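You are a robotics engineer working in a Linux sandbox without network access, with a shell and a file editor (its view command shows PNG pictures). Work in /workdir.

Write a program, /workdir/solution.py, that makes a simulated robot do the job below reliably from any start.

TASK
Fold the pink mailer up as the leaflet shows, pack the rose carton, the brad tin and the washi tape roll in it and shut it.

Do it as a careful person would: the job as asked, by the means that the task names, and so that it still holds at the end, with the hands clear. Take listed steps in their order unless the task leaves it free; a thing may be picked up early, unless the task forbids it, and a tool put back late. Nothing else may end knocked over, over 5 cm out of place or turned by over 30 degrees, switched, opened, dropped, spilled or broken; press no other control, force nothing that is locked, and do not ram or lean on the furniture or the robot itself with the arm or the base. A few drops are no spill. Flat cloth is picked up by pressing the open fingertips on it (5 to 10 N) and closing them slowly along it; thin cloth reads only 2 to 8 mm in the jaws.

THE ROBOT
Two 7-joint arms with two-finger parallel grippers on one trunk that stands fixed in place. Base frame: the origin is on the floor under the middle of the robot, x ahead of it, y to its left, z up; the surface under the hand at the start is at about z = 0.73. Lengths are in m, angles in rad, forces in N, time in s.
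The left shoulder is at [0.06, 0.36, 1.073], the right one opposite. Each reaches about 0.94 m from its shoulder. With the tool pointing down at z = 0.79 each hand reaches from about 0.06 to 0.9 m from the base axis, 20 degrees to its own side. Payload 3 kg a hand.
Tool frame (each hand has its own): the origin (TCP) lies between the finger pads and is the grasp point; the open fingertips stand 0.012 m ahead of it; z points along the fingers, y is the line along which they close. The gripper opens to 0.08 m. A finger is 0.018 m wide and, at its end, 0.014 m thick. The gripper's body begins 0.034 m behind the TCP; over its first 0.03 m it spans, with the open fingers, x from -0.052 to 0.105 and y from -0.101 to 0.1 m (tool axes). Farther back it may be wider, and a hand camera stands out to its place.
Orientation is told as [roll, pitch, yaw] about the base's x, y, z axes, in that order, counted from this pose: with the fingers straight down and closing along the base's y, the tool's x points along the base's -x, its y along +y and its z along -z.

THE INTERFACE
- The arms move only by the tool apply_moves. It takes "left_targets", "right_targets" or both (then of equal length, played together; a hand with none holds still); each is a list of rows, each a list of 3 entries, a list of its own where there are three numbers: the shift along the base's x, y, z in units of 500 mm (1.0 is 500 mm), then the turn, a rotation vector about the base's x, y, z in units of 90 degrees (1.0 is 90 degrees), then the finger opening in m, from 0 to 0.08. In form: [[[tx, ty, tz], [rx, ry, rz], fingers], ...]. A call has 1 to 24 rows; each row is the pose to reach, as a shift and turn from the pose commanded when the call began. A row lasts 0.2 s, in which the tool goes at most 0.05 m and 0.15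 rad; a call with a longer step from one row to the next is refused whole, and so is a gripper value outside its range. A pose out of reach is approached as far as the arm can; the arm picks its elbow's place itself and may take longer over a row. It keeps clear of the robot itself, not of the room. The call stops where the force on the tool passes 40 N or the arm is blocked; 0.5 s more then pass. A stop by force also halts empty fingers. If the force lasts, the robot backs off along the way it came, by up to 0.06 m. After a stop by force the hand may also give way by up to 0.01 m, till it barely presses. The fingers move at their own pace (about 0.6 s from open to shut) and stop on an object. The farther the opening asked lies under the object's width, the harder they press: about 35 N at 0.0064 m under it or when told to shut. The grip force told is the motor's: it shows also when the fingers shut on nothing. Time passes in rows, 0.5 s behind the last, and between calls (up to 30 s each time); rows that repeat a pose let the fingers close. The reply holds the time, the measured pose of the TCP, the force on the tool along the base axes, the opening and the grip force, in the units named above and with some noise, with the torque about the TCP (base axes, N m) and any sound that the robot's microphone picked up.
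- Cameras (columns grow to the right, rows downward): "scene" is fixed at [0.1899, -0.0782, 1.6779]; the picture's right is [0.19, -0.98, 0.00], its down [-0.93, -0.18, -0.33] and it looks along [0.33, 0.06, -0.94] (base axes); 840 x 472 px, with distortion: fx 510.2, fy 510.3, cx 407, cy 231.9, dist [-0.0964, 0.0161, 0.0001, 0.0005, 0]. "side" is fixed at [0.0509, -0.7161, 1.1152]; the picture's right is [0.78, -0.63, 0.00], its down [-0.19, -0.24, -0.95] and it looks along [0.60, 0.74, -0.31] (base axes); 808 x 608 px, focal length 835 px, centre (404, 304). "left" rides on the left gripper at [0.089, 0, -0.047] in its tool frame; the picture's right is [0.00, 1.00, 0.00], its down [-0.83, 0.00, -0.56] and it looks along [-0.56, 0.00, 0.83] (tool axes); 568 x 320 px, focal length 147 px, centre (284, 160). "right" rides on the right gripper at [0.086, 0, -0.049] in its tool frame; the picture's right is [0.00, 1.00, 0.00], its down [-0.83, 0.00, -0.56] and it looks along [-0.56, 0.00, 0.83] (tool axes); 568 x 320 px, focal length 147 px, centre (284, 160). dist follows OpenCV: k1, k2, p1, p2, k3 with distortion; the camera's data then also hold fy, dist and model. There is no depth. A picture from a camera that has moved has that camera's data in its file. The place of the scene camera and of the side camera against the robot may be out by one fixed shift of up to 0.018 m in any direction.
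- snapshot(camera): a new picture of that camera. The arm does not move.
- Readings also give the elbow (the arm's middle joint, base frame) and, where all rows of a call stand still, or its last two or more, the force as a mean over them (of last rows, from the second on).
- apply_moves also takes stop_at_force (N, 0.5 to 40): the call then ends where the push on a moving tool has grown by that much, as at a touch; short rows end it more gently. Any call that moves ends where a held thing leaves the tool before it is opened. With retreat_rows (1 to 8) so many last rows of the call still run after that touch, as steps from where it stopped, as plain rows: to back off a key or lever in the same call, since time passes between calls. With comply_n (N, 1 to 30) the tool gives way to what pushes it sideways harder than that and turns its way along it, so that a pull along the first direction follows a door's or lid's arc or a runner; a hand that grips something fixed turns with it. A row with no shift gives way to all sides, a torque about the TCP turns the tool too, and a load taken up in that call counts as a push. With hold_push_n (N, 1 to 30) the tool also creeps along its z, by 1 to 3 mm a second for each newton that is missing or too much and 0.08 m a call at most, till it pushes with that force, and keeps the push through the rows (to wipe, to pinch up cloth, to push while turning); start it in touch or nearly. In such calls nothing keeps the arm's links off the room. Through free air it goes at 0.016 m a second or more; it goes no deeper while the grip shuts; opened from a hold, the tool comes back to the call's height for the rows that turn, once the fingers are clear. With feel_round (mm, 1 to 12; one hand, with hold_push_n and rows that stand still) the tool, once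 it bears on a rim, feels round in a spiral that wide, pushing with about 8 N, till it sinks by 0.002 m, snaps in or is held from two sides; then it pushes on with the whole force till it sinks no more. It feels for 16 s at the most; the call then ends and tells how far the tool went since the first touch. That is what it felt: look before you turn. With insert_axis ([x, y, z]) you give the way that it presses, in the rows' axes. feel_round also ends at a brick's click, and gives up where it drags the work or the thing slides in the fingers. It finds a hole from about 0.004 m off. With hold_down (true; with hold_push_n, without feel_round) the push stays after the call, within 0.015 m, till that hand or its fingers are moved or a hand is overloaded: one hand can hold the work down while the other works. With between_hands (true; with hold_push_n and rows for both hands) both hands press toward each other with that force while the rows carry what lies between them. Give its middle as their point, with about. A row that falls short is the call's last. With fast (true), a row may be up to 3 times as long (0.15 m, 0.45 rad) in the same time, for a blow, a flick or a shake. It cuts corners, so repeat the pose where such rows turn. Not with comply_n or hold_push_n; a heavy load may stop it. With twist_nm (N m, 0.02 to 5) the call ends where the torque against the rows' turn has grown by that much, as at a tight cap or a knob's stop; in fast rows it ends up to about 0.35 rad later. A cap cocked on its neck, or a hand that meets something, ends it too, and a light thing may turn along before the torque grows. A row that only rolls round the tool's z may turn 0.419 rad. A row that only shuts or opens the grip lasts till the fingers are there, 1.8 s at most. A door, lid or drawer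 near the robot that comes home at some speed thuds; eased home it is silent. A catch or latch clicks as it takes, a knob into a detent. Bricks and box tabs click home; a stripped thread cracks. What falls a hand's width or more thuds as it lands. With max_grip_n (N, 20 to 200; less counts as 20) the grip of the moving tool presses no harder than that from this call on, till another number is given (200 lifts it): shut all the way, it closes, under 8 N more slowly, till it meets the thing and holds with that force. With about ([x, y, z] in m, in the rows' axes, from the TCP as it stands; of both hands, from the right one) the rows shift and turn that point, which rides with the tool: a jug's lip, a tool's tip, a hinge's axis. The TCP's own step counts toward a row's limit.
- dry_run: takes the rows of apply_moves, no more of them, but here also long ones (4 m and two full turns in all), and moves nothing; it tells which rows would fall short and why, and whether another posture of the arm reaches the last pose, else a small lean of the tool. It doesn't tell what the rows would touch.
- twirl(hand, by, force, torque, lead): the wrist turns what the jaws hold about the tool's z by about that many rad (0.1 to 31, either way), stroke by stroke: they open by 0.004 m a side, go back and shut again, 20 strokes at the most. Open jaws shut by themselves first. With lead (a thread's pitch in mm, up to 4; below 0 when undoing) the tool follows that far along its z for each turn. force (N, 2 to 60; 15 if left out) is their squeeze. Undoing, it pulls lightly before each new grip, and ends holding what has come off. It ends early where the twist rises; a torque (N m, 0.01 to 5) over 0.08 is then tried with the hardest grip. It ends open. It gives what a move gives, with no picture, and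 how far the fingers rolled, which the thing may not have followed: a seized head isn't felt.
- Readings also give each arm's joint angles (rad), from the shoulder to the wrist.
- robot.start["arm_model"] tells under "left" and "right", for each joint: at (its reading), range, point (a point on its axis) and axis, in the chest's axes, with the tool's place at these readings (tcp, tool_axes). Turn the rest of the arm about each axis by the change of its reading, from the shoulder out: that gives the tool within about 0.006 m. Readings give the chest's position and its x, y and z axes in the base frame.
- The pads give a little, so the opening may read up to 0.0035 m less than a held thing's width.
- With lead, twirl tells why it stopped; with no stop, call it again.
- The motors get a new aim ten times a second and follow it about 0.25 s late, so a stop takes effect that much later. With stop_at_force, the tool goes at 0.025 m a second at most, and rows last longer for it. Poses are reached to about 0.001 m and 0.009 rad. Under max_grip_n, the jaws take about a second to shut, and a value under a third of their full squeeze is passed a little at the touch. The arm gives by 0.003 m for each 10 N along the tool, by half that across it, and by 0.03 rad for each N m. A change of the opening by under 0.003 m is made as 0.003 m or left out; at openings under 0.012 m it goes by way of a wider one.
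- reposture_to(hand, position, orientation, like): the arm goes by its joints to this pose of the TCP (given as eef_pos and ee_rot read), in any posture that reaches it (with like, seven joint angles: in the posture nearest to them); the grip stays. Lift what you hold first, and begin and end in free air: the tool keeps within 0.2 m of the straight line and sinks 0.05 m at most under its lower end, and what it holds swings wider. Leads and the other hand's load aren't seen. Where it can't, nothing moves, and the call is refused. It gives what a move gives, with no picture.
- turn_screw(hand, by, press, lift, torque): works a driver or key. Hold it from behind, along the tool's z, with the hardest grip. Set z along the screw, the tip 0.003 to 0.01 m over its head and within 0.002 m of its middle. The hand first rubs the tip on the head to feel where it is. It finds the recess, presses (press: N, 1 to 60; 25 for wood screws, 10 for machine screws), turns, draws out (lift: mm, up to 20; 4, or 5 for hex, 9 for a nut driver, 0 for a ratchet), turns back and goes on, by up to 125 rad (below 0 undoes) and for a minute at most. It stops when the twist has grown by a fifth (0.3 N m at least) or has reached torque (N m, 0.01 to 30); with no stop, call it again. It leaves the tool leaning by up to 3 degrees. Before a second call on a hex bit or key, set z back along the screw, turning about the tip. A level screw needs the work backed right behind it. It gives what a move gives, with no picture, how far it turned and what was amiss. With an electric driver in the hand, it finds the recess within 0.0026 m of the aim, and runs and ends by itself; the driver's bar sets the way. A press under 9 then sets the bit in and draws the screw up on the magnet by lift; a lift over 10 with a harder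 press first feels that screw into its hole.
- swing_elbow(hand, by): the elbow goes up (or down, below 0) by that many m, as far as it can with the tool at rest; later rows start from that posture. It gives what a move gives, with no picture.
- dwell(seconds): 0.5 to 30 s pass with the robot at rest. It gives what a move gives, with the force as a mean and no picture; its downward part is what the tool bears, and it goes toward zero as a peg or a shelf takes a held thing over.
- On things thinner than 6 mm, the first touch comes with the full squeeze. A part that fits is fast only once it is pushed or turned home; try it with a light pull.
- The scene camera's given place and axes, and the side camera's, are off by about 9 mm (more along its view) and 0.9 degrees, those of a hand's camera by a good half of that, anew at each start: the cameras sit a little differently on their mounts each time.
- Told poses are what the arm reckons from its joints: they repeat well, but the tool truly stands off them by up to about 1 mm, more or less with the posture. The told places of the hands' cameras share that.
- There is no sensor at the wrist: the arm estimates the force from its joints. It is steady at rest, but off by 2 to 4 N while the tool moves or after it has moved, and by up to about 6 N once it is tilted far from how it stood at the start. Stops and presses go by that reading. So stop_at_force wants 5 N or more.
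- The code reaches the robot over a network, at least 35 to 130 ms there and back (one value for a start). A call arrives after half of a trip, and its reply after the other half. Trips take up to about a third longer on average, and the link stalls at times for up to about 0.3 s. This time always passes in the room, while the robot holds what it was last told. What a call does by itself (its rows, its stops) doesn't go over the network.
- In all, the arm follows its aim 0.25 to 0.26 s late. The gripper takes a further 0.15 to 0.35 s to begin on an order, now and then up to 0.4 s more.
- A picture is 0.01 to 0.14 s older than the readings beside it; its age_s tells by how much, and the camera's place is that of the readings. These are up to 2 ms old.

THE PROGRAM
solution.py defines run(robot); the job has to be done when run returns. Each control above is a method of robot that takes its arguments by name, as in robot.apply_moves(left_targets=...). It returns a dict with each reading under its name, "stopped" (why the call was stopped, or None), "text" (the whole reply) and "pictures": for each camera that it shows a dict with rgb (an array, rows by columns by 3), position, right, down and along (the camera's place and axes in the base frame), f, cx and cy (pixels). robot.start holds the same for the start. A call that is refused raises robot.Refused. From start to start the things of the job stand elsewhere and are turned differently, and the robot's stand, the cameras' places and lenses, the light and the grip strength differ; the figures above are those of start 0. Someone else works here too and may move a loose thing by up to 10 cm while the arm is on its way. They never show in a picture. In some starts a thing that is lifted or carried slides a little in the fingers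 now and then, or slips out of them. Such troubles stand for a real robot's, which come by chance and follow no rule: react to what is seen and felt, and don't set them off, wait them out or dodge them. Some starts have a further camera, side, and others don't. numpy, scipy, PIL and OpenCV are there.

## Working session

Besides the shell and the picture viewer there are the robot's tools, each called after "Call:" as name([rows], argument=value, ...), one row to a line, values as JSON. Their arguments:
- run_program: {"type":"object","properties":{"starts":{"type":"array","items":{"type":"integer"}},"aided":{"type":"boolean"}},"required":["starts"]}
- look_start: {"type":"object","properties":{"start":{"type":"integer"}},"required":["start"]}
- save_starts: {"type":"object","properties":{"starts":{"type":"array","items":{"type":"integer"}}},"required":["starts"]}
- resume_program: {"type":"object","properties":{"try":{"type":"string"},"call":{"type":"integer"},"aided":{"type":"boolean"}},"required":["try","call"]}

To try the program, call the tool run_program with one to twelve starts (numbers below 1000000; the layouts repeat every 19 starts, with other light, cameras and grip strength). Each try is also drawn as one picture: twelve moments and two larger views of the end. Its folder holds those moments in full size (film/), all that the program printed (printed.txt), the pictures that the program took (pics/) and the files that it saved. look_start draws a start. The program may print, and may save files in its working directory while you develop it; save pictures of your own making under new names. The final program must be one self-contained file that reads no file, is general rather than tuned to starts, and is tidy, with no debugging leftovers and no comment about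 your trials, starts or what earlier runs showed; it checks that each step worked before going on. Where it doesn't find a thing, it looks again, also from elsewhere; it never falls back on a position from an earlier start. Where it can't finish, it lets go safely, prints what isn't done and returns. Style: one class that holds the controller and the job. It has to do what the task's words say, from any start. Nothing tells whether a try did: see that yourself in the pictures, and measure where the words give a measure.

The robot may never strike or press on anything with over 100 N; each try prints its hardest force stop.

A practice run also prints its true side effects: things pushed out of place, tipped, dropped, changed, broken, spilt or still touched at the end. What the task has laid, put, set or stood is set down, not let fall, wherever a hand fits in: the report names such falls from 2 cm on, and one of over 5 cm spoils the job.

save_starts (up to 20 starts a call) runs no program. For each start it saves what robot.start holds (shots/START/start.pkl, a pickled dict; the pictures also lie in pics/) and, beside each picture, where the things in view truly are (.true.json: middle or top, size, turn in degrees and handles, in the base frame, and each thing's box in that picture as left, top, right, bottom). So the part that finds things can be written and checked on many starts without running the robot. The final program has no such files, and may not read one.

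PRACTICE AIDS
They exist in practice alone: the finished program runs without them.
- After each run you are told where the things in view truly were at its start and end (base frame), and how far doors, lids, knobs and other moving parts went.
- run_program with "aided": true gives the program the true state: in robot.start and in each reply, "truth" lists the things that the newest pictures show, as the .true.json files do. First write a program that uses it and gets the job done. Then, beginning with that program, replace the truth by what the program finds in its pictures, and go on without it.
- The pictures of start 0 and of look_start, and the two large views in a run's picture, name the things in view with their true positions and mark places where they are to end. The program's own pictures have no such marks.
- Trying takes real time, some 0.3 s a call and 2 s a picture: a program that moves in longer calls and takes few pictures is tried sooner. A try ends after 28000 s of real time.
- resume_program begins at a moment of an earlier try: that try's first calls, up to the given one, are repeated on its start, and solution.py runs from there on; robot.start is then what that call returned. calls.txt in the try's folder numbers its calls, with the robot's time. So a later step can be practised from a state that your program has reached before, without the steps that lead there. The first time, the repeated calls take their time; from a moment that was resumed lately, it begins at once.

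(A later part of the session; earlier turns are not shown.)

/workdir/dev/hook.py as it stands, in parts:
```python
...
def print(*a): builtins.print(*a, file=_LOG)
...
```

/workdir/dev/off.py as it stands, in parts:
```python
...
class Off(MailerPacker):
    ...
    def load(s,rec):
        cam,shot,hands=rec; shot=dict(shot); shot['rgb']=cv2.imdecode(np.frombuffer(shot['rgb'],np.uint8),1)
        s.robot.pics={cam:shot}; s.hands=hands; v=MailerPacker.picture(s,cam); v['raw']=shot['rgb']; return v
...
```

View /tmp/w.png

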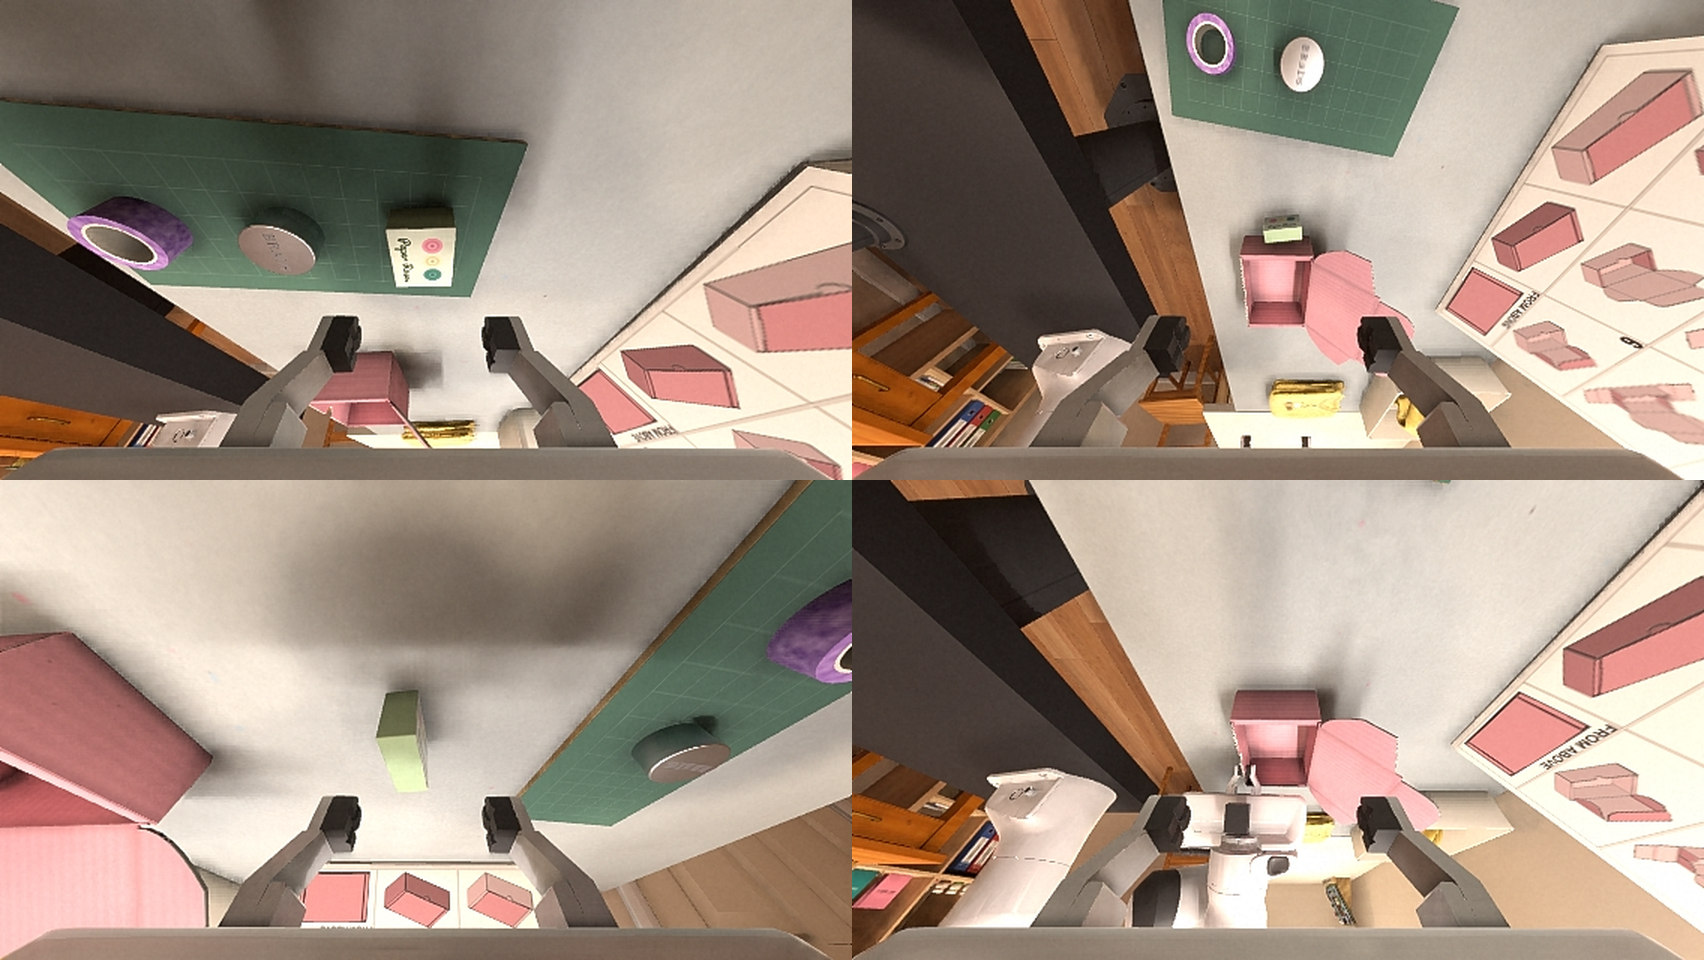

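```bash
cd /workdir && for d in runs/06[6-9]_* runs/07* runs/08*; do f=$d/log.txt; [ -f $f ] || f=$d/printed.txt; grep -H "While trying to pack" $f | cut -c1-200; done; sed -n 1300,1316p runs/080_start126/solution.py; ls -d runs/06[6-9]_* runs/07* runs/08* | wc -l
```

```text
runs/068_start24/log.txt:While trying to pack the washi tape roll: the jaws did not close on the washi tape roll
runs/068_start34/log.txt:While trying to pack the rose carton: an arm fell short of its aim
runs/068_start34/log.txt:While trying to pack the rose carton: the rose carton is no longer where it was
runs/068_start34/log.txt:While trying to pack the rose carton: the rose carton is no longer where it was
runs/068_start34/log.txt:While trying to pack the rose carton: the rose carton is no longer where it was
runs/068_start34/log.txt:While trying to pack the rose carton: the rose carton is no longer where it was
runs/068_start34/log.txt:While trying to pack the rose carton: the rose carton is no longer where it was
runs/068_start39/log.txt:While trying to pack the washi tape roll: stopped in row 7 (right hand): the force on the tool passed its limit at 48 N (the readings are from after the stop) (hand on the oth
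runs/068_start45/log.txt:While trying to pack the rose carton: stopped in row 10 (left hand): the held thing left the tool; the commanded pose is now the measured one
runs/068_start45/log.txt:While trying to pack the washi tape roll: stopped in row 7 (left hand): the force on the tool passed its limit at 50 N (the readings are from after the stop) (hand on the othe
runs/070_start46/log.txt:While trying to pack the brad tin: stopped in row 5 (left hand): the held thing left the tool; the commanded pose is now the measured one
runs/070_start50/log.txt:While trying to pack the rose carton: the rose carton did not get down into the box
runs/070_start53/log.txt:While trying to pack the brad tin: stopped in row 8 (left hand): the held thing left the tool; the commanded pose is now the measured one
runs/070_start53/log.txt:While trying to pack the brad tin: the brad tin is no longer where it was
runs/070_start53/log.txt:While trying to pack the brad tin: the brad tin is no longer where it was
runs/071_start100/log.txt:While trying to pack the rose carton: the fingers did not get down beside the rose carton
runs/071_start103/log.txt:While trying to pack the rose carton: stopped in row 18 (left hand): the held thing left the tool; the commanded pose is now the measured one
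runs/072_start127/log.txt:While trying to pack the washi tape roll: the jaws did not close on the washi tape roll
runs/072_start131/log.txt:While trying to pack the rose carton: stopped in row 5 (left hand): the held thing left the tool; the commanded pose is now the measured one
runs/072_start135/log.txt:While trying to pack the rose carton: stopped in row 15 (left hand): the held thing left the tool; the commanded pose is now the measured one
runs/072_start136/log.txt:While trying to pack the rose carton: the fingers did not get down beside the rose carton
runs/072_start136/log.txt:While trying to pack the rose carton: the fingers did not get down beside the rose carton
runs/072_start136/log.txt:While trying to pack the rose carton: the fingers did not get down beside the rose carton
runs/072_start136/log.txt:While trying to pack the rose carton: the fingers did not get down beside the rose carton
runs/072_start136/log.txt:While trying to pack the rose carton: the fingers did not get down beside the rose carton
runs/072_start136/log.txt:While trying to pack the rose carton: the fingers did not get down beside the rose carton
runs/072_start137/log.txt:While trying to pack the washi tape roll: the washi tape roll was not found
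runs/072_start137/log.txt:While trying to pack the washi tape roll: the washi tape roll was not found
runs/072_start137/log.txt:While trying to pack the washi tape roll: the washi tape roll was not found
runs/072_start137/log.txt:While trying to pack the washi tape roll: the washi tape roll was not found
runs/072_start137/log.txt:While trying to pack the washi tape roll: the washi tape roll was not found
runs/072_start137/log.txt:While trying to pack the washi tape roll: the washi tape roll was not found
runs/073_start138/log.txt:While trying to pack the rose carton: the fingers did not get down beside the rose carton
runs/074_start161/printed.txt:While trying to pack the brad tin: the jaws did not close on the brad tin
runs/074_start166/printed.txt:While trying to pack the washi tape roll: the jaws did not close on the washi tape roll
runs/077_start160/log.txt:While trying to pack the brad tin: stopped in row 5 (left hand): the held thing left the tool; the commanded pose is now the measured one
runs/078_start160/log.txt:While trying to pack the washi tape roll: stopped in row 10 (left hand): the held thing left the tool; the commanded pose is now the measured one
runs/078_start161/log.txt:While trying to pack the brad tin: stopped in row 5 (left hand): the held thing left the tool; the commanded pose is now the measured one
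runs/078_start161/log.txt:While trying to pack the brad tin: stopped in row 5 (left hand): the held thing left the tool; the commanded pose is now the measured one
runs/079_start172/printed.txt:While trying to pack the washi tape roll: stopped in row 4 (left hand): the held thing left the tool; the commanded pose is now the measured one
runs/079_start183/printed.txt:While trying to pack the washi tape roll: stopped in row 4 (left hand): the held thing left the tool; the commanded pose is now the measured one
runs/080_start126/log.txt:While trying to pack the rose carton: stopped in row 6 (left hand): the held thing left the tool; the commanded pose is now the measured one
runs/080_start126/log.txt:While trying to pack the rose carton: the rose carton is no longer where it was
runs/080_start126/log.txt:While trying to pack the rose carton: the rose carton is no longer where it was
runs/080_start126/log.txt:While trying to pack the rose carton: the rose carton is no longer where it was
runs/080_start126/log.txt:While trying to pack the rose carton: the rose carton is no longer where it was
runs/080_start163/log.txt:While trying to pack the brad tin: stopped in row 4 (left hand): the held thing left the tool; the commanded pose is now the measured one
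        outward = rz(self.box[2]) @ vec(min(-235 - x, 0), 0, 28)
        return [shifted(grasp, z=28), shifted(grasp, *outward)] + [
            self.world(self.holding(name, (side, STOWING[name]['over'][1]), 34)) for side in (-235, -150)]

    def set_down(self, name, grasp):
        """Carry the thing low to the box, lift it over the wall into the free part, and slide it to its place."""
        over, goal, expected = STOWING[name]['over'], STOWING[name]['goal'], self.box.copy()
        self.move({'left': self.lane(name, grasp)}, step=25)
        self.lift('left', 100 - self.aim['left'][0][2], step=25)
        self.go('left', [self.holding(name, over, 78)], step=25)
        self.look()
        if not self.lies_at(expected, 15, 15, 10):
            raise RuntimeError('the mailer has been moved')
        self.go('left', [self.holding(name, over, floor) for floor in (78, 32)], step=20)
        high = self.lower('left', self.world(self.holding(name, over, 5)))
        if high > 9 or self.measured('left')[2] < 30:
            raise RuntimeError(f'the {name} did not get down into the box')
138
```

```bash
cd /workdir && cat dev/b.py && ls dev && cat src/3_vision.py | sed -n 1,130p
```

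```text
"""python3 dev/b.py [final | aided override norecover until=... state=GLOB[,GLOB] extra=FILE]"""
import sys, glob, base64, pickle, zlib, json, os
import numpy as np
src=''.join(open(f).read()+('\n' if i<6 else '') for i,f in enumerate(sorted(glob.glob('/workdir/src/[1-7]*.py'))))
src=src.replace('\n\n\n\nclass','\n\n\nclass').replace('\n\n\n    # ---','\n\n    # ---')
if sys.argv[1:]!=['final']:
    D={}
    for a in sys.argv[1:]:
        k,_,v=a.partition('='); D[k]=v or True
    if 'state' in D:
        S=[]
        for g in D['state'].split(','):
            for f in sorted(glob.glob('/workdir/runs/'+g)):
                st=pickle.load(open(f,'rb')); d=os.path.dirname(f); n=d.split('start')[-1]
                if st.get('obstacles') is not None and len(st['obstacles'])==2: st['obstacles']=(st['obstacles'][0],st['obstacles'][1][0,0],0)
                key=json.load(open(sorted(glob.glob('/workdir/runs/*_start%s/pics/*_scene.json'%n))[0]))['position']
                print('resume at',f[14:]); S.append((key,base64.b64encode(zlib.compress(pickle.dumps(st))).decode()))
        D['state']=S
    src+='\n\nDEV = %r\n'%D+open('/workdir/dev/hook.py').read()
    if 'extra' in D: src+='\n'+open('/workdir/'+D['extra']).read()
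open('/workdir/solution.py','w').write(src)
compile(src,'solution.py','exec')
b.py
bias.py
bias2.py
diff.py
dr.py
e1.py
e10.py
e11.py
e12.py
e13.py
e14.py
e15.py
e16.py
e17.py
e18.py
e19.py
e2.py
e20.py
e21.py
e22.py
e23.py
e24.py
e25.py
e26.py
e27.py
e28.py
e3.py
e4.py
e5.py
e6.py
e7.py
e8.py
e9.py
fake.py
fin.py
fit2.py
fitcoll.py
geo.py
hook.py
kin.py
l.py
lib.py
m.py
mk.sh
model.py
off.py
rect.py
replay.py
rp.py
scene.py
scene2.py
shut.py
sp.py
sp2.py
sp3.py
sp4.py
stages.py
sub.py
t1.py
t2.py
t3.py
t4.py
t5.py
t6.py
t7.py
t8.py
v1.py
v2.py
x1.py
x2.py
x_wedge.py
xa.py
    # ------------------------------------------------------------------ pictures

    def picture(self, camera):
        """A new picture, with its camera's place, colour maps, and a mask of what the hands leave in view."""
        shot = self.robot.snapshot(camera=camera)['pictures'][camera]
        view = {
            'camera': camera, 'rgb': cv2.GaussianBlur(shot['rgb'].astype(np.float32), (0, 0), .7),
            'place': (vec(*shot['position']) - vec(0, 0, TABLE_HEIGHT)) * 1000,
            'axes': np.array([shot['right'], shot['down'], shot['along']], float),
            'focal': vec(shot['f'], shot.get('fy', shot['f'])), 'middle': vec(shot['cx'], shot['cy']) - .5,
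            'lens': shot.get('dist'), 'hands': {hand: self.measured(hand) for hand in HANDS},
        }
        view['open'] = self.hand_mask(view)
        rgb = self.balanced(view)
        red, green, blue = np.log(rgb + 8).transpose(2, 0, 1)
        warm, cool = red - green, blue - green
        pink = np.clip((np.minimum(warm, .75 * warm + 2.5 * cool) + .02) / .16, 0, 1) * (cool < .1 + .5 * warm)
        return {**view, 'rgb': rgb, 'warm': warm, 'cool': cool, 'pink': pink, 'rosy': rgb @ np.float32([1, -2.5, 1.5])}

    def balanced(self, view):
        """A picture without its camera's colour cast, which is learnt from the table in that camera's first one."""
        camera, rgb = view['camera'], view['rgb']
        if camera not in self.gains:
            table, seen, _ = self.from_above(view, 'rgb', (615, -100), (370, 800), 10)
            colour = np.log(table[seen] + 8)
            self.gains[camera] = np.exp(TABLE_TINT - np.median(colour - colour[:, 1:2], 0)).astype(np.float32)
        return np.where(rgb.min(2, keepdims=True) > 240, rgb, (rgb + 8) * self.gains[camera] - 8)

    def camera_pose(self, view, mounts=None):
        correction = (mounts or self.mounts)[view['camera']]
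        axes = Rotation.from_rotvec(correction[3:], degrees=True).as_matrix() @ view['axes']
        return view['place'] + correction[:3] @ view['axes'], axes

    def project(self, view, points, mounts=None):
        """The pixels of world points, and their depths."""
        place, axes = self.camera_pose(view, mounts)
        local = (points - place) @ axes.T
        flat = local[..., :2] / np.maximum(local[..., 2:], 1)
        if view['lens'] is not None:
            k1, k2, _, _, k3 = view['lens']
            square = np.minimum((flat ** 2).sum(-1, keepdims=True), 1.5)
            flat = flat * (1 + k1 * square + k2 * square ** 2 + k3 * square ** 3)
        return view['middle'] + view['focal'] * flat, local[..., 2]

    @staticmethod
    def sample(image, pixels):
        pixels = np.clip(pixels, -1e4, 1e4).astype(np.float32)
        return cv2.remap(image, pixels[..., 0], pixels[..., 1], cv2.INTER_LINEAR)

    def hand_mask(self, view):
        mask = np.ones(view['rgb'].shape[:2], np.float32)
        for hand, (place, axes, opening) in view['hands'].items():
            blocks = [((-34, -105, -100), (34, 105, -31))]
            for sign in (-1, 1):
                blocks += [((-12, sign * (opening / 2 - 3), -12), (12, sign * (opening / 2 + 20), 15)),
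                           ((-14, sign * (opening / 2 - 3), -34), (14, sign * (opening / 2 + 30), -8))]
            if hand != view['camera']:
                blocks += [((-58, -55, -330), (55, 55, -56)), ((30, -22, -92), (115, 22, -36))]
            for low, high in blocks:
                points = np.stack(np.meshgrid(*np.linspace(low, high, 5).T), -1).reshape(-1, 3)
                pixels, depth = self.project(view, points @ axes.T + place)
                if (depth > 15).sum() > 2:
                    cv2.fillConvexPoly(mask, cv2.convexHull(pixels[depth > 15].astype(np.int32)), 0)
        return mask

    def from_above(self, view, key, middle, size, cell, height=0.):
        """One of a picture's maps on a level plane (rows along y, columns along x), and where it is seen."""
        xs, ys = (middle[i] + cell * np.arange(-int(size[i] / 2 / cell), int(size[i] / 2 / cell) + 1) for i in (0, 1))
        grid = np.dstack([*np.meshgrid(xs, ys), np.full((len(ys), len(xs)), height)])
        pixels, depth = self.project(view, grid)
        return self.sample(view[key], pixels), (self.sample(view['open'], pixels) > .99) & (depth > 20), grid

    def vantage(self, hand, middle, apart=125, height=200, turn=0):
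        """A pose from which a hand's camera looks in at a place from that hand's side."""
        sign = 1 if hand == 'left' else -1
        heading = rz(sign * (90 + turn))
        place = vec(middle[0], middle[1] + sign * apart, height) + heading @ vec(50, 0, 0)
        return place, heading @ ry(13) @ rz(180) @ DOWN, 80

    # ------------------------------------------------------------------ the mailer's model in pictures

    @staticmethod
    def sample_pattern():
        """A map of the flat blank by panel number, and points along the panels' rims with their outward normals."""
        pattern, rim = np.zeros((600, 600), np.uint8), []
        for number, (_, _, _, outline) in enumerate(PANELS.values()):
            corners = np.array(outline, float)
            cv2.fillPoly(pattern, [np.round(corners + 300).astype(np.int32)], number + 1)
            way = np.sign(cv2.contourArea(corners.astype(np.float32), True))
            for start, end in zip(corners, np.roll(corners, -1, 0)):
                length = np.linalg.norm(end - start)
                normal, count = way * vec(end[1] - start[1], start[0] - end[0]) / length, int(length / 5) + 1
                rim += [(number, *(start + (end - start) * (i + .5) / count), *normal) for i in range(count)]
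        rim = np.array(rim)
        numbers = rim[:, 0].astype(int)
        beyond = np.round(rim[:, 1:3] + 1.4 * rim[:, 3:5] + 300).astype(int)
        names = list(PANELS)
        joined = [other > 0 and (PANELS[names[own]][0] == names[other - 1] or PANELS[names[other - 1]][0] == names[own])
                  for own, other in zip(numbers, pattern[beyond[:, 1], beyond[:, 0]])]
        return pattern, {'panel': numbers, 'point': np.c_[rim[:, 1:3], np.full(len(rim), CARD / 2)],
                         'normal': np.c_[rim[:, 3:5], np.zeros(len(rim))], 'crease': np.array(joined)}

    @staticmethod
    def placed_panels(box, folds):
        frames, heading = panel_frames(folds).values(), rz(box[2])
        return (np.array([heading @ axes for axes, _ in frames]),
                np.array([heading @ shift for _, shift in frames]) + vec(box[0], box[1], 0))

    def silhouette(self, view, panels, shrink=1):
        numbers = self.rim['panel']
        points = np.einsum('nij,nj->ni', panels[0][numbers], self.rim['point']) + panels[1][numbers]
        pixels, depth = self.project(view, points)
        pixels = (np.clip((pixels + .5) / shrink - .5, -2000, 2000) * 8).astype(np.int32)
        mask = np.zeros([size // shrink for size in view['pink'].shape], np.uint8)
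        for number in range(len(PANELS)):
            outline = pixels[(numbers == number) & (depth > 10)]
            if len(outline) > 2:
                cv2.fillPoly(mask, [outline], 1, shift=3)
        return mask

    def search_shape(self, views, loose, stray):
        """Bring the model's silhouette over the pink of the pictures, by trying shifts and fold angles."""
        votes = [cv2.resize((2 * view['pink'] - 1) * view['open'], None, fx=.5, fy=.5, interpolation=cv2.INTER_AREA)
                 for view in views]
        expected = dict(self.folds)

        def score(box, folds):
            panels = self.placed_panels(box, folds)
            cover = sum(vote[self.silhouette(view, panels, 2) > 0].sum() for view, vote in zip(views, votes))
            return cover - sum(.6 * abs(folds[name] - expected[name]) for name in loose)
```

```bash
cd /workdir && cat dev/sp4.py | head -50; python3 - <<'E'
from PIL import Image
import json,numpy as np
P='runs/080_start126/pics/'
names=['443_left','448_left','453_left','458_left','463_left','470_left','471_right','478_left','484_left','488_left','489_right','435_right']
W=Image.new('RGB',(1600,1200))
for i,n in enumerate(names):
    im=Image.open(P+n+'.png').convert('RGB'); c=json.load(open(P+n+'.json'))
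    p=np.array([.473,.003,.75])-c['position']; A=np.array([c['right'],c['down'],c['along']]); l=A@p
    u,v=c['cx']+c['f']*l[0]/l[2],c['cy']+c['f']*l[1]/l[2]
    r=max(25,int(c['f']*.07/max(l[2],.05)))
    print(n,np.round(c['position'],3),int(u),int(v),r)
    W.paste(im.crop((int(u-r),int(v-r),int(u+r),int(v+r))).resize((400,400),Image.LANCZOS),((i%4)*400,(i//4)*400))
W.save('/tmp/w.png')
E
```

```text
exec(open('/workdir/dev/off.py').read())
ims=[]
for n in range(19):
    st=pickle.load(open('/workdir/shots/%d/start.pkl'%n,'rb')); j=Off(st); j.robot.pics=st['pictures']; v=MailerPacker.picture(j,'left')
    tr=json.load(open(glob.glob('/workdir/shots/%d/pics/*scene.true.json'%n)[0])); tr=tr['things'] if isinstance(tr,dict) else tr
    T={x['name']:vec(*x['centre'][:2])*1000 for x in tr if x['name'] in THINGS}
    rgb,seen,g=j.from_above(v,'rgb',T['washi tape roll'],(90,90),.6,26); ims.append(cv2.resize(np.clip(rgb,0,255).astype(np.uint8)[...,::-1],(150,150)))
    b=j.spot_things(v,T['brad tin'],400,6); o=[]
    for k,r in (('washi tape roll',19),('brad tin',18)):
        if k in b:
            a=np.arange(0,360,10); P=np.c_[b[k][1][0]+r*cos(a),b[k][1][1]+r*sin(a),26+0*a]; px=j.project(v,P)[0][None]
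            o+=[np.percentile(j.sample(v[key],px),[10,50,90]).round(2).tolist() for key in('warm','cool')]
    print(n,*o)
ims.append(ims[0]*0)
cv2.imwrite('/workdir/v/a.png',np.vstack([np.hstack(ims[:10]),np.hstack(ims[10:])]))
443_left [0.496 0.272 1.032] 274 184 26
448_left [0.497 0.411 1.032] 276 216 25
453_left [ 0.464 -0.021  1.032] 290 40 46
458_left [0.464 0.169 1.032] 288 150 31
463_left [0.464 0.169 1.032] 288 150 31
470_left [0.465 0.02  0.957] 292 24 67
471_right [ 0.423 -0.404  0.777] 261 229 27
478_left [0.497 0.271 1.031] 275 184 26
484_left [0.37  0.012 0.844] 273 173 74
488_left [0.37  0.012 0.844] 273 173 74
489_right [ 0.477 -0.516  0.959] 284 215 25
435_right [ 0.465 -0.379  0.959] 280 197 25
```

View /tmp/w.png

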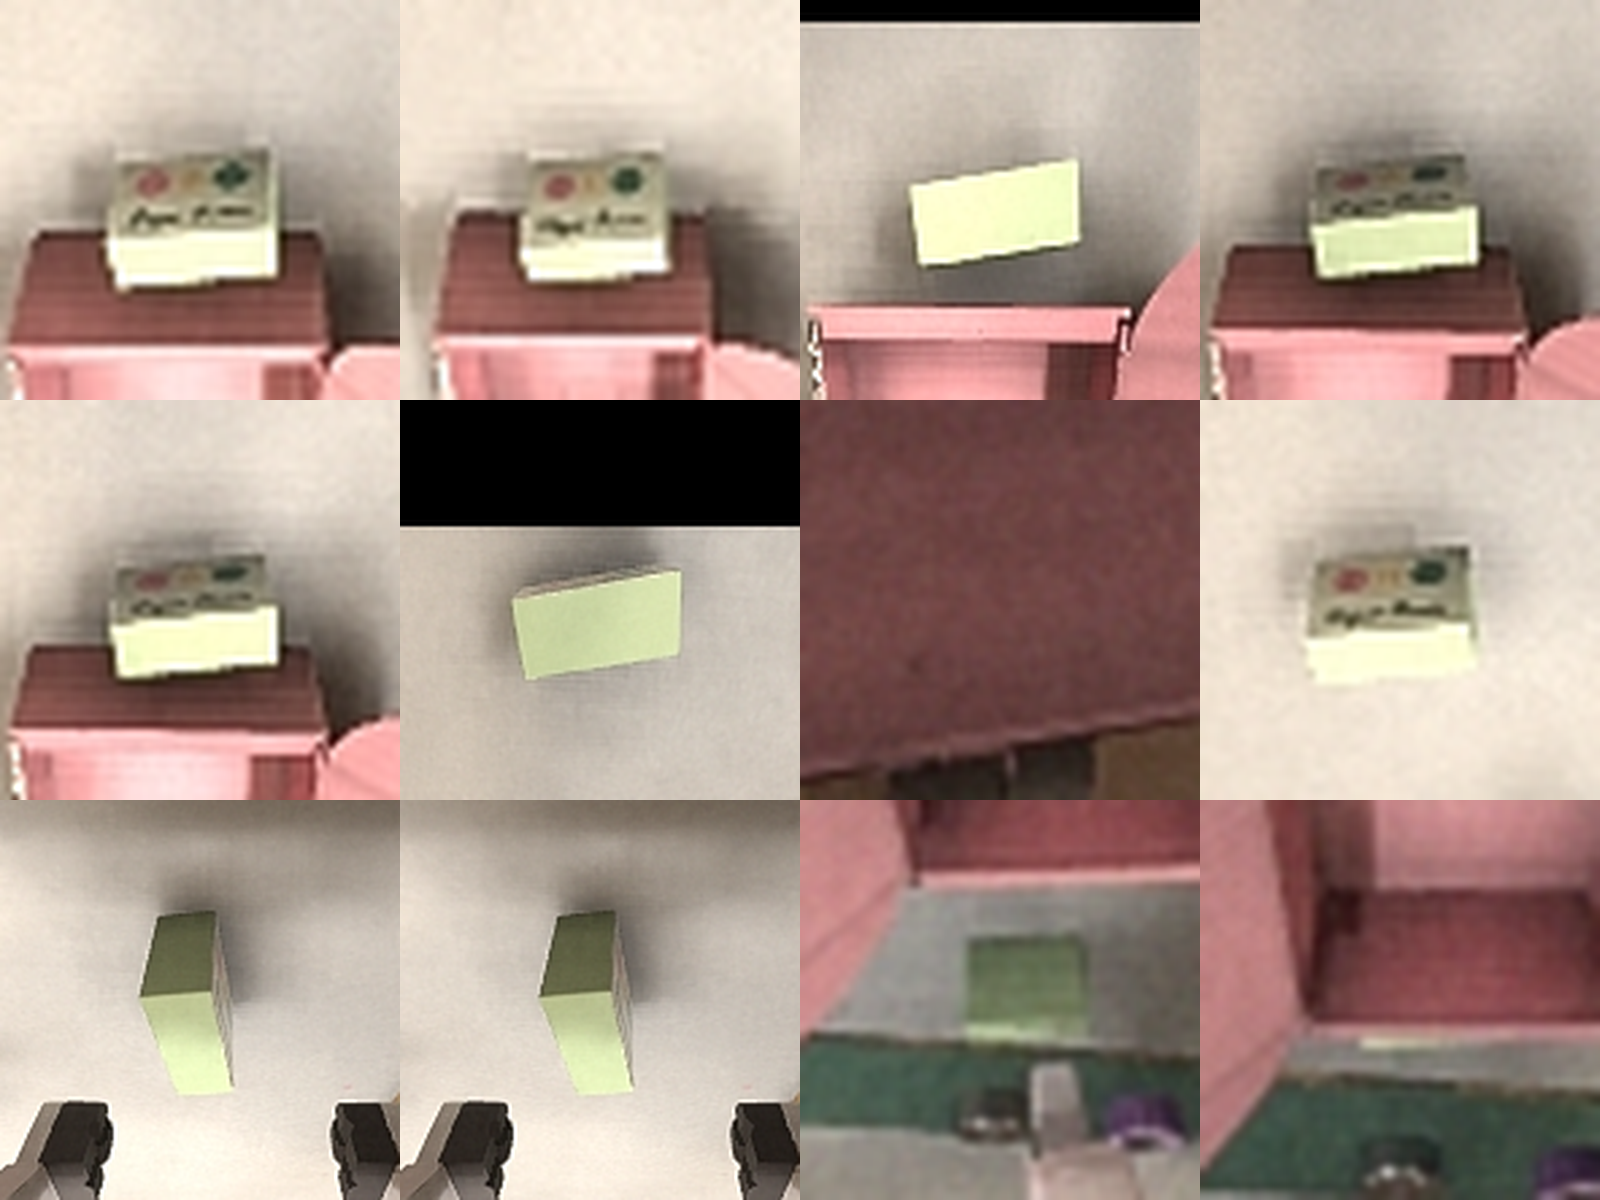

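```bash
cd /workdir && cat dev/off.py && cat dev/hook.py && cat /tmp/e4.py && grep -n "def free_spot" -A32 src/5_fold.py && grep -n "def put_back" -A25 src/5_fold.py && grep -n "def stand_back" -A16 src/*.py
```

```text
"""offline helpers: load the program's code, replay saved pictures"""
import sys, glob, pickle, json, time, numpy as np
SRC=''.join(open(f).read() for f in sorted(glob.glob('/workdir/src/[1-7]*.py')))
exec(compile(SRC,'SOL','exec'))
np.set_printoptions(precision=1,suppress=True,linewidth=220)
ST=pickle.load(open('/workdir/shots/0/start.pkl','rb'))
class Stub:
    class Refused(Exception): pass
    def __init__(s,start=ST): s.start=start
    def snapshot(s,camera): return {'pictures':{camera:s.pics[camera]}}
class Off(MailerPacker):
    def __init__(s,start=ST): super().__init__(Stub(start)); s.hands=None
    def measured(s,h): return s.hands[h] if getattr(s,'hands',None) else super().measured(h)
    def load(s,rec):
        cam,shot,hands=rec; shot=dict(shot); shot['rgb']=cv2.imdecode(np.frombuffer(shot['rgb'],np.uint8),1)
        s.robot.pics={cam:shot}; s.hands=hands; v=MailerPacker.picture(s,cam); v['raw']=shot['rgb']; return v
def draw(j,view,scale=2,box=None,folds=None,reach=3):
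    im=cv2.resize(np.clip(view.get('raw',view['rgb']),0,255).astype(np.uint8)[...,::-1],None,fx=scale,fy=scale,interpolation=cv2.INTER_CUBIC)
    m=cv2.resize(view['open'],None,fx=scale,fy=scale)<.5; im[m]=(im[m]*.6+[60,30,0]).astype(np.uint8)
    P=j.placed_panels(j.box if box is None else box,j.folds if folds is None else folds); rim=j.match_rim(view,P,reach)
    if rim:
        for p,f,ok,w in zip(rim['pixel'],rim['found'],rim['matched'],rim['weight']):
            good=ok and np.linalg.norm(p-f)<1.2
            cv2.circle(im,tuple((((p+.5)*scale-.5)*4).astype(int)),4,(0,160,0) if good else (0,0,255) if not ok else (255,0,0),-1,cv2.LINE_AA,2)
    return im


# ====================================================================== DEV HOOK (not in the final program)
import pickle, time, base64, traceback, zlib
np.set_printoptions(precision=1, suppress=True, linewidth=220)
TN = {'front': 'front wall', 'back': 'back wall', 'lid': 'lid', 'tuck': 'tuck flap'}
for _h in HANDS:
    TN.update({f'{_h} front ear': f'{_h} front ear', f'{_h} back ear': f'{_h} back ear', f'{_h} wing': f'{_h} lid wing',
               f'{_h} outer': f'{_h} outer wall', f'{_h} top': f'{_h} wall top', f'{_h} inner': f'{_h} inner wall'})
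import builtins
_LOG = open('log.txt', 'w', buffering=1)
def print(*a): builtins.print(*a, file=_LOG)
def short(n): return ''.join(w[0].upper() for w in n.split()[:-1]) + n.split()[-1][:3]
def pack_shot(shot):
    d = dict(shot); d['rgb'] = cv2.imencode('.png', shot['rgb'])[1].tobytes(); return d
class Proxy:
    def __init__(s, r): s.r, s.n, s.start, s.Refused, s.T, s.t, s.peak = r, 0, r.start, r.Refused, {}, 0, 0
    def __getattr__(s, name):
        def call(**k):
            s.n += 1
            rep = getattr(s.r, name)(**k)
            if name == 'snapshot':
                s.shot = rep['pictures'][k['camera']]; t = rep.get('truth') or []
                if isinstance(t, dict): t = [x for v in t.values() for x in (v.get('things', []) if isinstance(v, dict) else v if isinstance(v, list) else [])]
                s.T.update({x['name']: x for x in t})
            else:
                s.t = rep.get('clock', s.t)
                where = ' '.join('%s:%d' % (f.name, f.lineno) for f in traceback.extract_stack()[-6:-1] if f.name not in ('move', 'go', 'work', 'run', 'call', 'lift'))
                if rep['stopped']: print('   #%d STOP %s [%s]' % (s.n, rep['stopped'][:150], where))
                if 'heard' in rep['text']: print('   #%d %s' % (s.n, rep['text'][rep['text'].index('heard'):][:50].split('\n')[0]))
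                f = [np.linalg.norm(rep[h + '_ft_force']) for h in HANDS]
                if DEV.get('heights') and min(rep[h + '_eef_pos'][2] for h in HANDS) < .747: print('   #%d z' % s.n, [round(rep[h + '_eef_pos'][2] * 1000 - 742, 1) for h in HANDS], [np.round(rep[h + '_ft_force']).tolist() for h in HANDS])
                if DEV.get('trace') and any(t in where for t in DEV['trace'].split(',')): print('   #%d' % s.n, where.split()[-1], ' '.join('%s z%.1f o%.1f g%.0f %s' % (h[0], rep[h + '_eef_pos'][2] * 1000 - 730, rep[h + '_opening'] * 1000, rep[h + '_grasp_force'], np.round(rep[h + '_ft_force']).astype(int)) for h in HANDS))
                if DEV.get('joints') and any(t in where for t in DEV['joints'].split(',')): print('   #%d' % s.n, where.split()[-1], *[np.round(rep[h + '_joint angles'], 1) for h in HANDS])
                for h in HANDS:
                    q = np.array(rep[h + '_joint angles']); lim = np.array(s.start['arm_model'][h]['range']) if 'arm_model' in s.start else None
                    m = np.minimum(q - lim[:, 0], lim[:, 1] - q) if lim is not None else [9]
                    if min(m) < .12: print('   #%d LIMIT %s j%d %.2f [%s]' % (s.n, h, np.argmin(m) + 1, min(m), where))
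                if max(f) > 26 or 'hold_push_n' in k: print('   #%d force %s [%s]' % (s.n, np.round(f), where))
            return rep
        return call
class Dev(MailerPacker):
    def __init__(s, robot):
        p = Proxy(robot)
        if DEV.get('state'):
            eye = (robot.start.get('pictures') or {}).get('scene'); extra = 0
            if eye is None: eye = robot.snapshot(camera='scene')['pictures']['scene']; extra = 1
            st = pickle.loads(zlib.decompress(base64.b64decode(min(DEV['state'], key=lambda k: np.linalg.norm(np.subtract(k[0], eye['position'])))[1]))); p.n = st.pop('call') + extra; s.skip = st.pop('what')
            if st['obstacles'] is not None:
                b, c, _ = st['obstacles']; st['obstacles'] = b, c + np.dstack([*np.meshgrid(5. * np.arange(b.shape[1]), 5. * np.arange(b.shape[0])), np.zeros(b.shape)])
            s.__dict__.update(st); s.robot = p; s.pattern, s.rim = s.sample_pattern()
        else: super().__init__(p); s.skip = None
        s.shots = []
    def picture(s, camera):
        v = super().picture(camera); s.shots.append((camera, pack_shot(s.robot.shot), v['hands'])); v['shot'] = s.shots[-1]; return v
    def truth(s, extra=('scene',)):
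        if not DEV.get('aided'): return None
        for c in extra: s.robot.snapshot(camera=c)
        T = s.robot.T; b = T.get('pink mailer')
        box = None if b is None else vec(b['centre'][0] * 1000, b['centre'][1] * 1000, s.box[2] + wrap(b['yaw'] - s.box[2]) if s.box is not None else b['yaw'])
        return dict(box=box, tilt=b and b['tilt'], folds={k: T['pink mailer ' + n]['now'] for k, n in TN.items() if 'pink mailer ' + n in T},
                    things={n: vec(T[n]['centre'][0] * 1000, T[n]['centre'][1] * 1000, T[n]['yaw'], T[n]['centre'][2] * 1000 - 730, T[n]['tilt']) for n in THINGS if n in T})
    def dump(s, kind, **d): pickle.dump(dict(d, mounts=s.mounts, call=s.robot.n), open('%s_%04d.pkl' % (kind, s.robot.n), 'wb'))
    def peek(s, tag, *cams):
        s.robot.T = {}; t = s.truth(cams or ('scene', 'left', 'right'))
        if t: print('   peek', tag, '#%d' % s.robot.n, t['box'] - s.box, t['tilt'], ' '.join('%s %.*f' % (short(k), 1 if DEV.get('fine') else 0, v) for k, v in t['folds'].items() if abs(v) > 2 and re.search(DEV.get('only', ''), short(k))), s.force('left').round(), s.force('right').round(),
                    *(['%s z%.1f o%.1f g%.0f' % (h[0], s.measured(h)[0][2], s.measured(h)[2], s.reading[h + '_grasp_force']) for h in HANDS] if DEV.get('fine') else []))
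    def look(s, *loose, **k):
        s.robot.T = {}; s.shots = []; before = s.box.copy(), dict(s.folds); err = None; t0 = time.process_time()
        try: super().look(*loose, **k)
        except RuntimeError as e: err = e
        dt = time.process_time() - t0; t = s.truth(()); caller = traceback.extract_stack()[-2].name
        s.dump('look', shots=s.shots, before=before, after=(s.box.copy(), dict(s.folds)), loose=loose, kw=k, truth=t, caller=caller, locked=set(s.locked))
        line = '  #%d t=%.0f %s %.1fs q=%.2f %s' % (s.robot.n, s.robot.t, caller, dt, s.quality, 'FAILED' if err else '')
        if t and t['box'] is not None:
            d = s.box - t['box']; bad = {n: s.folds[n] - v for n, v in t['folds'].items() if abs(s.folds[n] - v) > 4}
            print(line, t['box'], 'tilt %d' % t['tilt'] if t['tilt'] else '', 'moved', t['box'] - before[0], 'err', d, '|', ' '.join('%s %.0f' % (short(n), t['folds'][n]) for n in (loose if len(loose) < 9 else t['folds']) if n in t['folds']), '|', ' '.join('%s %.0f%+.0f' % (short(n), t['folds'][n], e) for n, e in bad.items()))
            if DEV.get('override') and (err or np.abs(d).max() > 3 or any(abs(e) > 7 for e in bad.values())):
                print('     OVERRIDE'); err = None; s.folds.update(t['folds'])
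                if np.abs(d).max() > 2: s.box = t['box']
        else: print(line, s.box, 'moved', s.box - before[0], ' '.join('%s %.0f' % (short(n), s.folds[n]) for n in loose))
        if err: raise err
    def go(s, *a, **k):
        super().go(*a, **k); f = traceback.extract_stack()[-2]
        if f.name in DEV.get('peek', '').split(','): s.peek('%s:%d' % (f.name, f.lineno))
    def fit_model(s, *a, **k): s.quality = super().fit_model(*a, **k); return s.quality
    def find_blank(s):
        if s.skip: return
        s.quality = 0; t0 = time.process_time()
        try: super().find_blank()
        finally:
            t = s.truth(); s.dump('find', shots=s.shots, box=s.box, truth=t)
            print('found', s.box, 'q=%.2f' % s.quality, '%.0fs' % (time.process_time() - t0), t and t['box'], {k: v.round(1).tolist() for k, v in s.mounts.items()}, s.board)
    def spot_things(s, middle, size):
        old = dict(s.things); s.shots = []; super().spot_things(middle, size); s.robot.T = {}; t = s.truth(('left', 'scene'))
        f = {n: v for n, v in s.things.items() if old.get(n) is not v}
        s.dump('spot', shots=s.shots, middle=middle, size=size, found=f, truth=t, box=s.box)
        near = {n: v for n, v in (t['things'] if t else {}).items() if np.abs(v[:2] - middle[:2]).max() < size / 2 - 20}
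        def err(n, v):
            e = v - t['things'][n][:4] + vec(0, 0, 0, 10.25); e[2] = wrap(e[2], 180) * ('carton' in n); return e.round(1).tolist()
        print('  #%d spot %d' % (s.robot.n, size), ' '.join('%s %s%s' % (n.split()[-1], 'err%s' % err(n, v) if t and n in t['things'] else v.round().tolist(), ' in%s' % s.in_box(v).round() if s.inside(v) else '') for n, v in f.items()), *(['MISSING', [n for n in near if n not in f]] if set(near) - set(f) else []))
    def next_step(s):
        step = super().next_step()
        if not step: return
        what = step[0]; st = {k: v for k, v in s.__dict__.items() if k not in ('robot', 'pattern', 'rim', 'shots', 'skip')}
        st['reading'] = {k: v for k, v in st['reading'].items() if k not in ('pictures', 'truth')}
        pickle.dump(dict(st, call=s.robot.n, what=what), open('state_%04d_%s.pkl' % (s.robot.n, what.replace(' ', '_')), 'wb'))
        if DEV.get('until') == what: raise SystemExit
        print('== #%d t=%.0f %s' % (s.robot.n, s.robot.t, what)); return step
    def recover(s):
        s.peek('trouble')
        if DEV.get('norecover'): raise SystemExit
        super().recover()
def run(robot):
    try: Dev(robot).run()
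    except SystemExit: print('dev end')
    except Exception: print(traceback.format_exc())
    builtins.print(open('log.txt').read().split('\n')[-2][:150])
import sys,re; sys.path.insert(0,'/workdir/dev')
from sub import sub
def between(f,a,b,new):
    import glob
    f=glob.glob('/workdir/src/%s*.py'%f)[0]; s=open(f).read(); assert s.count(a)==1,(a,s.count(a)); i=s.index(a); j=s.index(b,i) if b else len(s); open(f,'w').write(s[:i]+new+s[j:])
```

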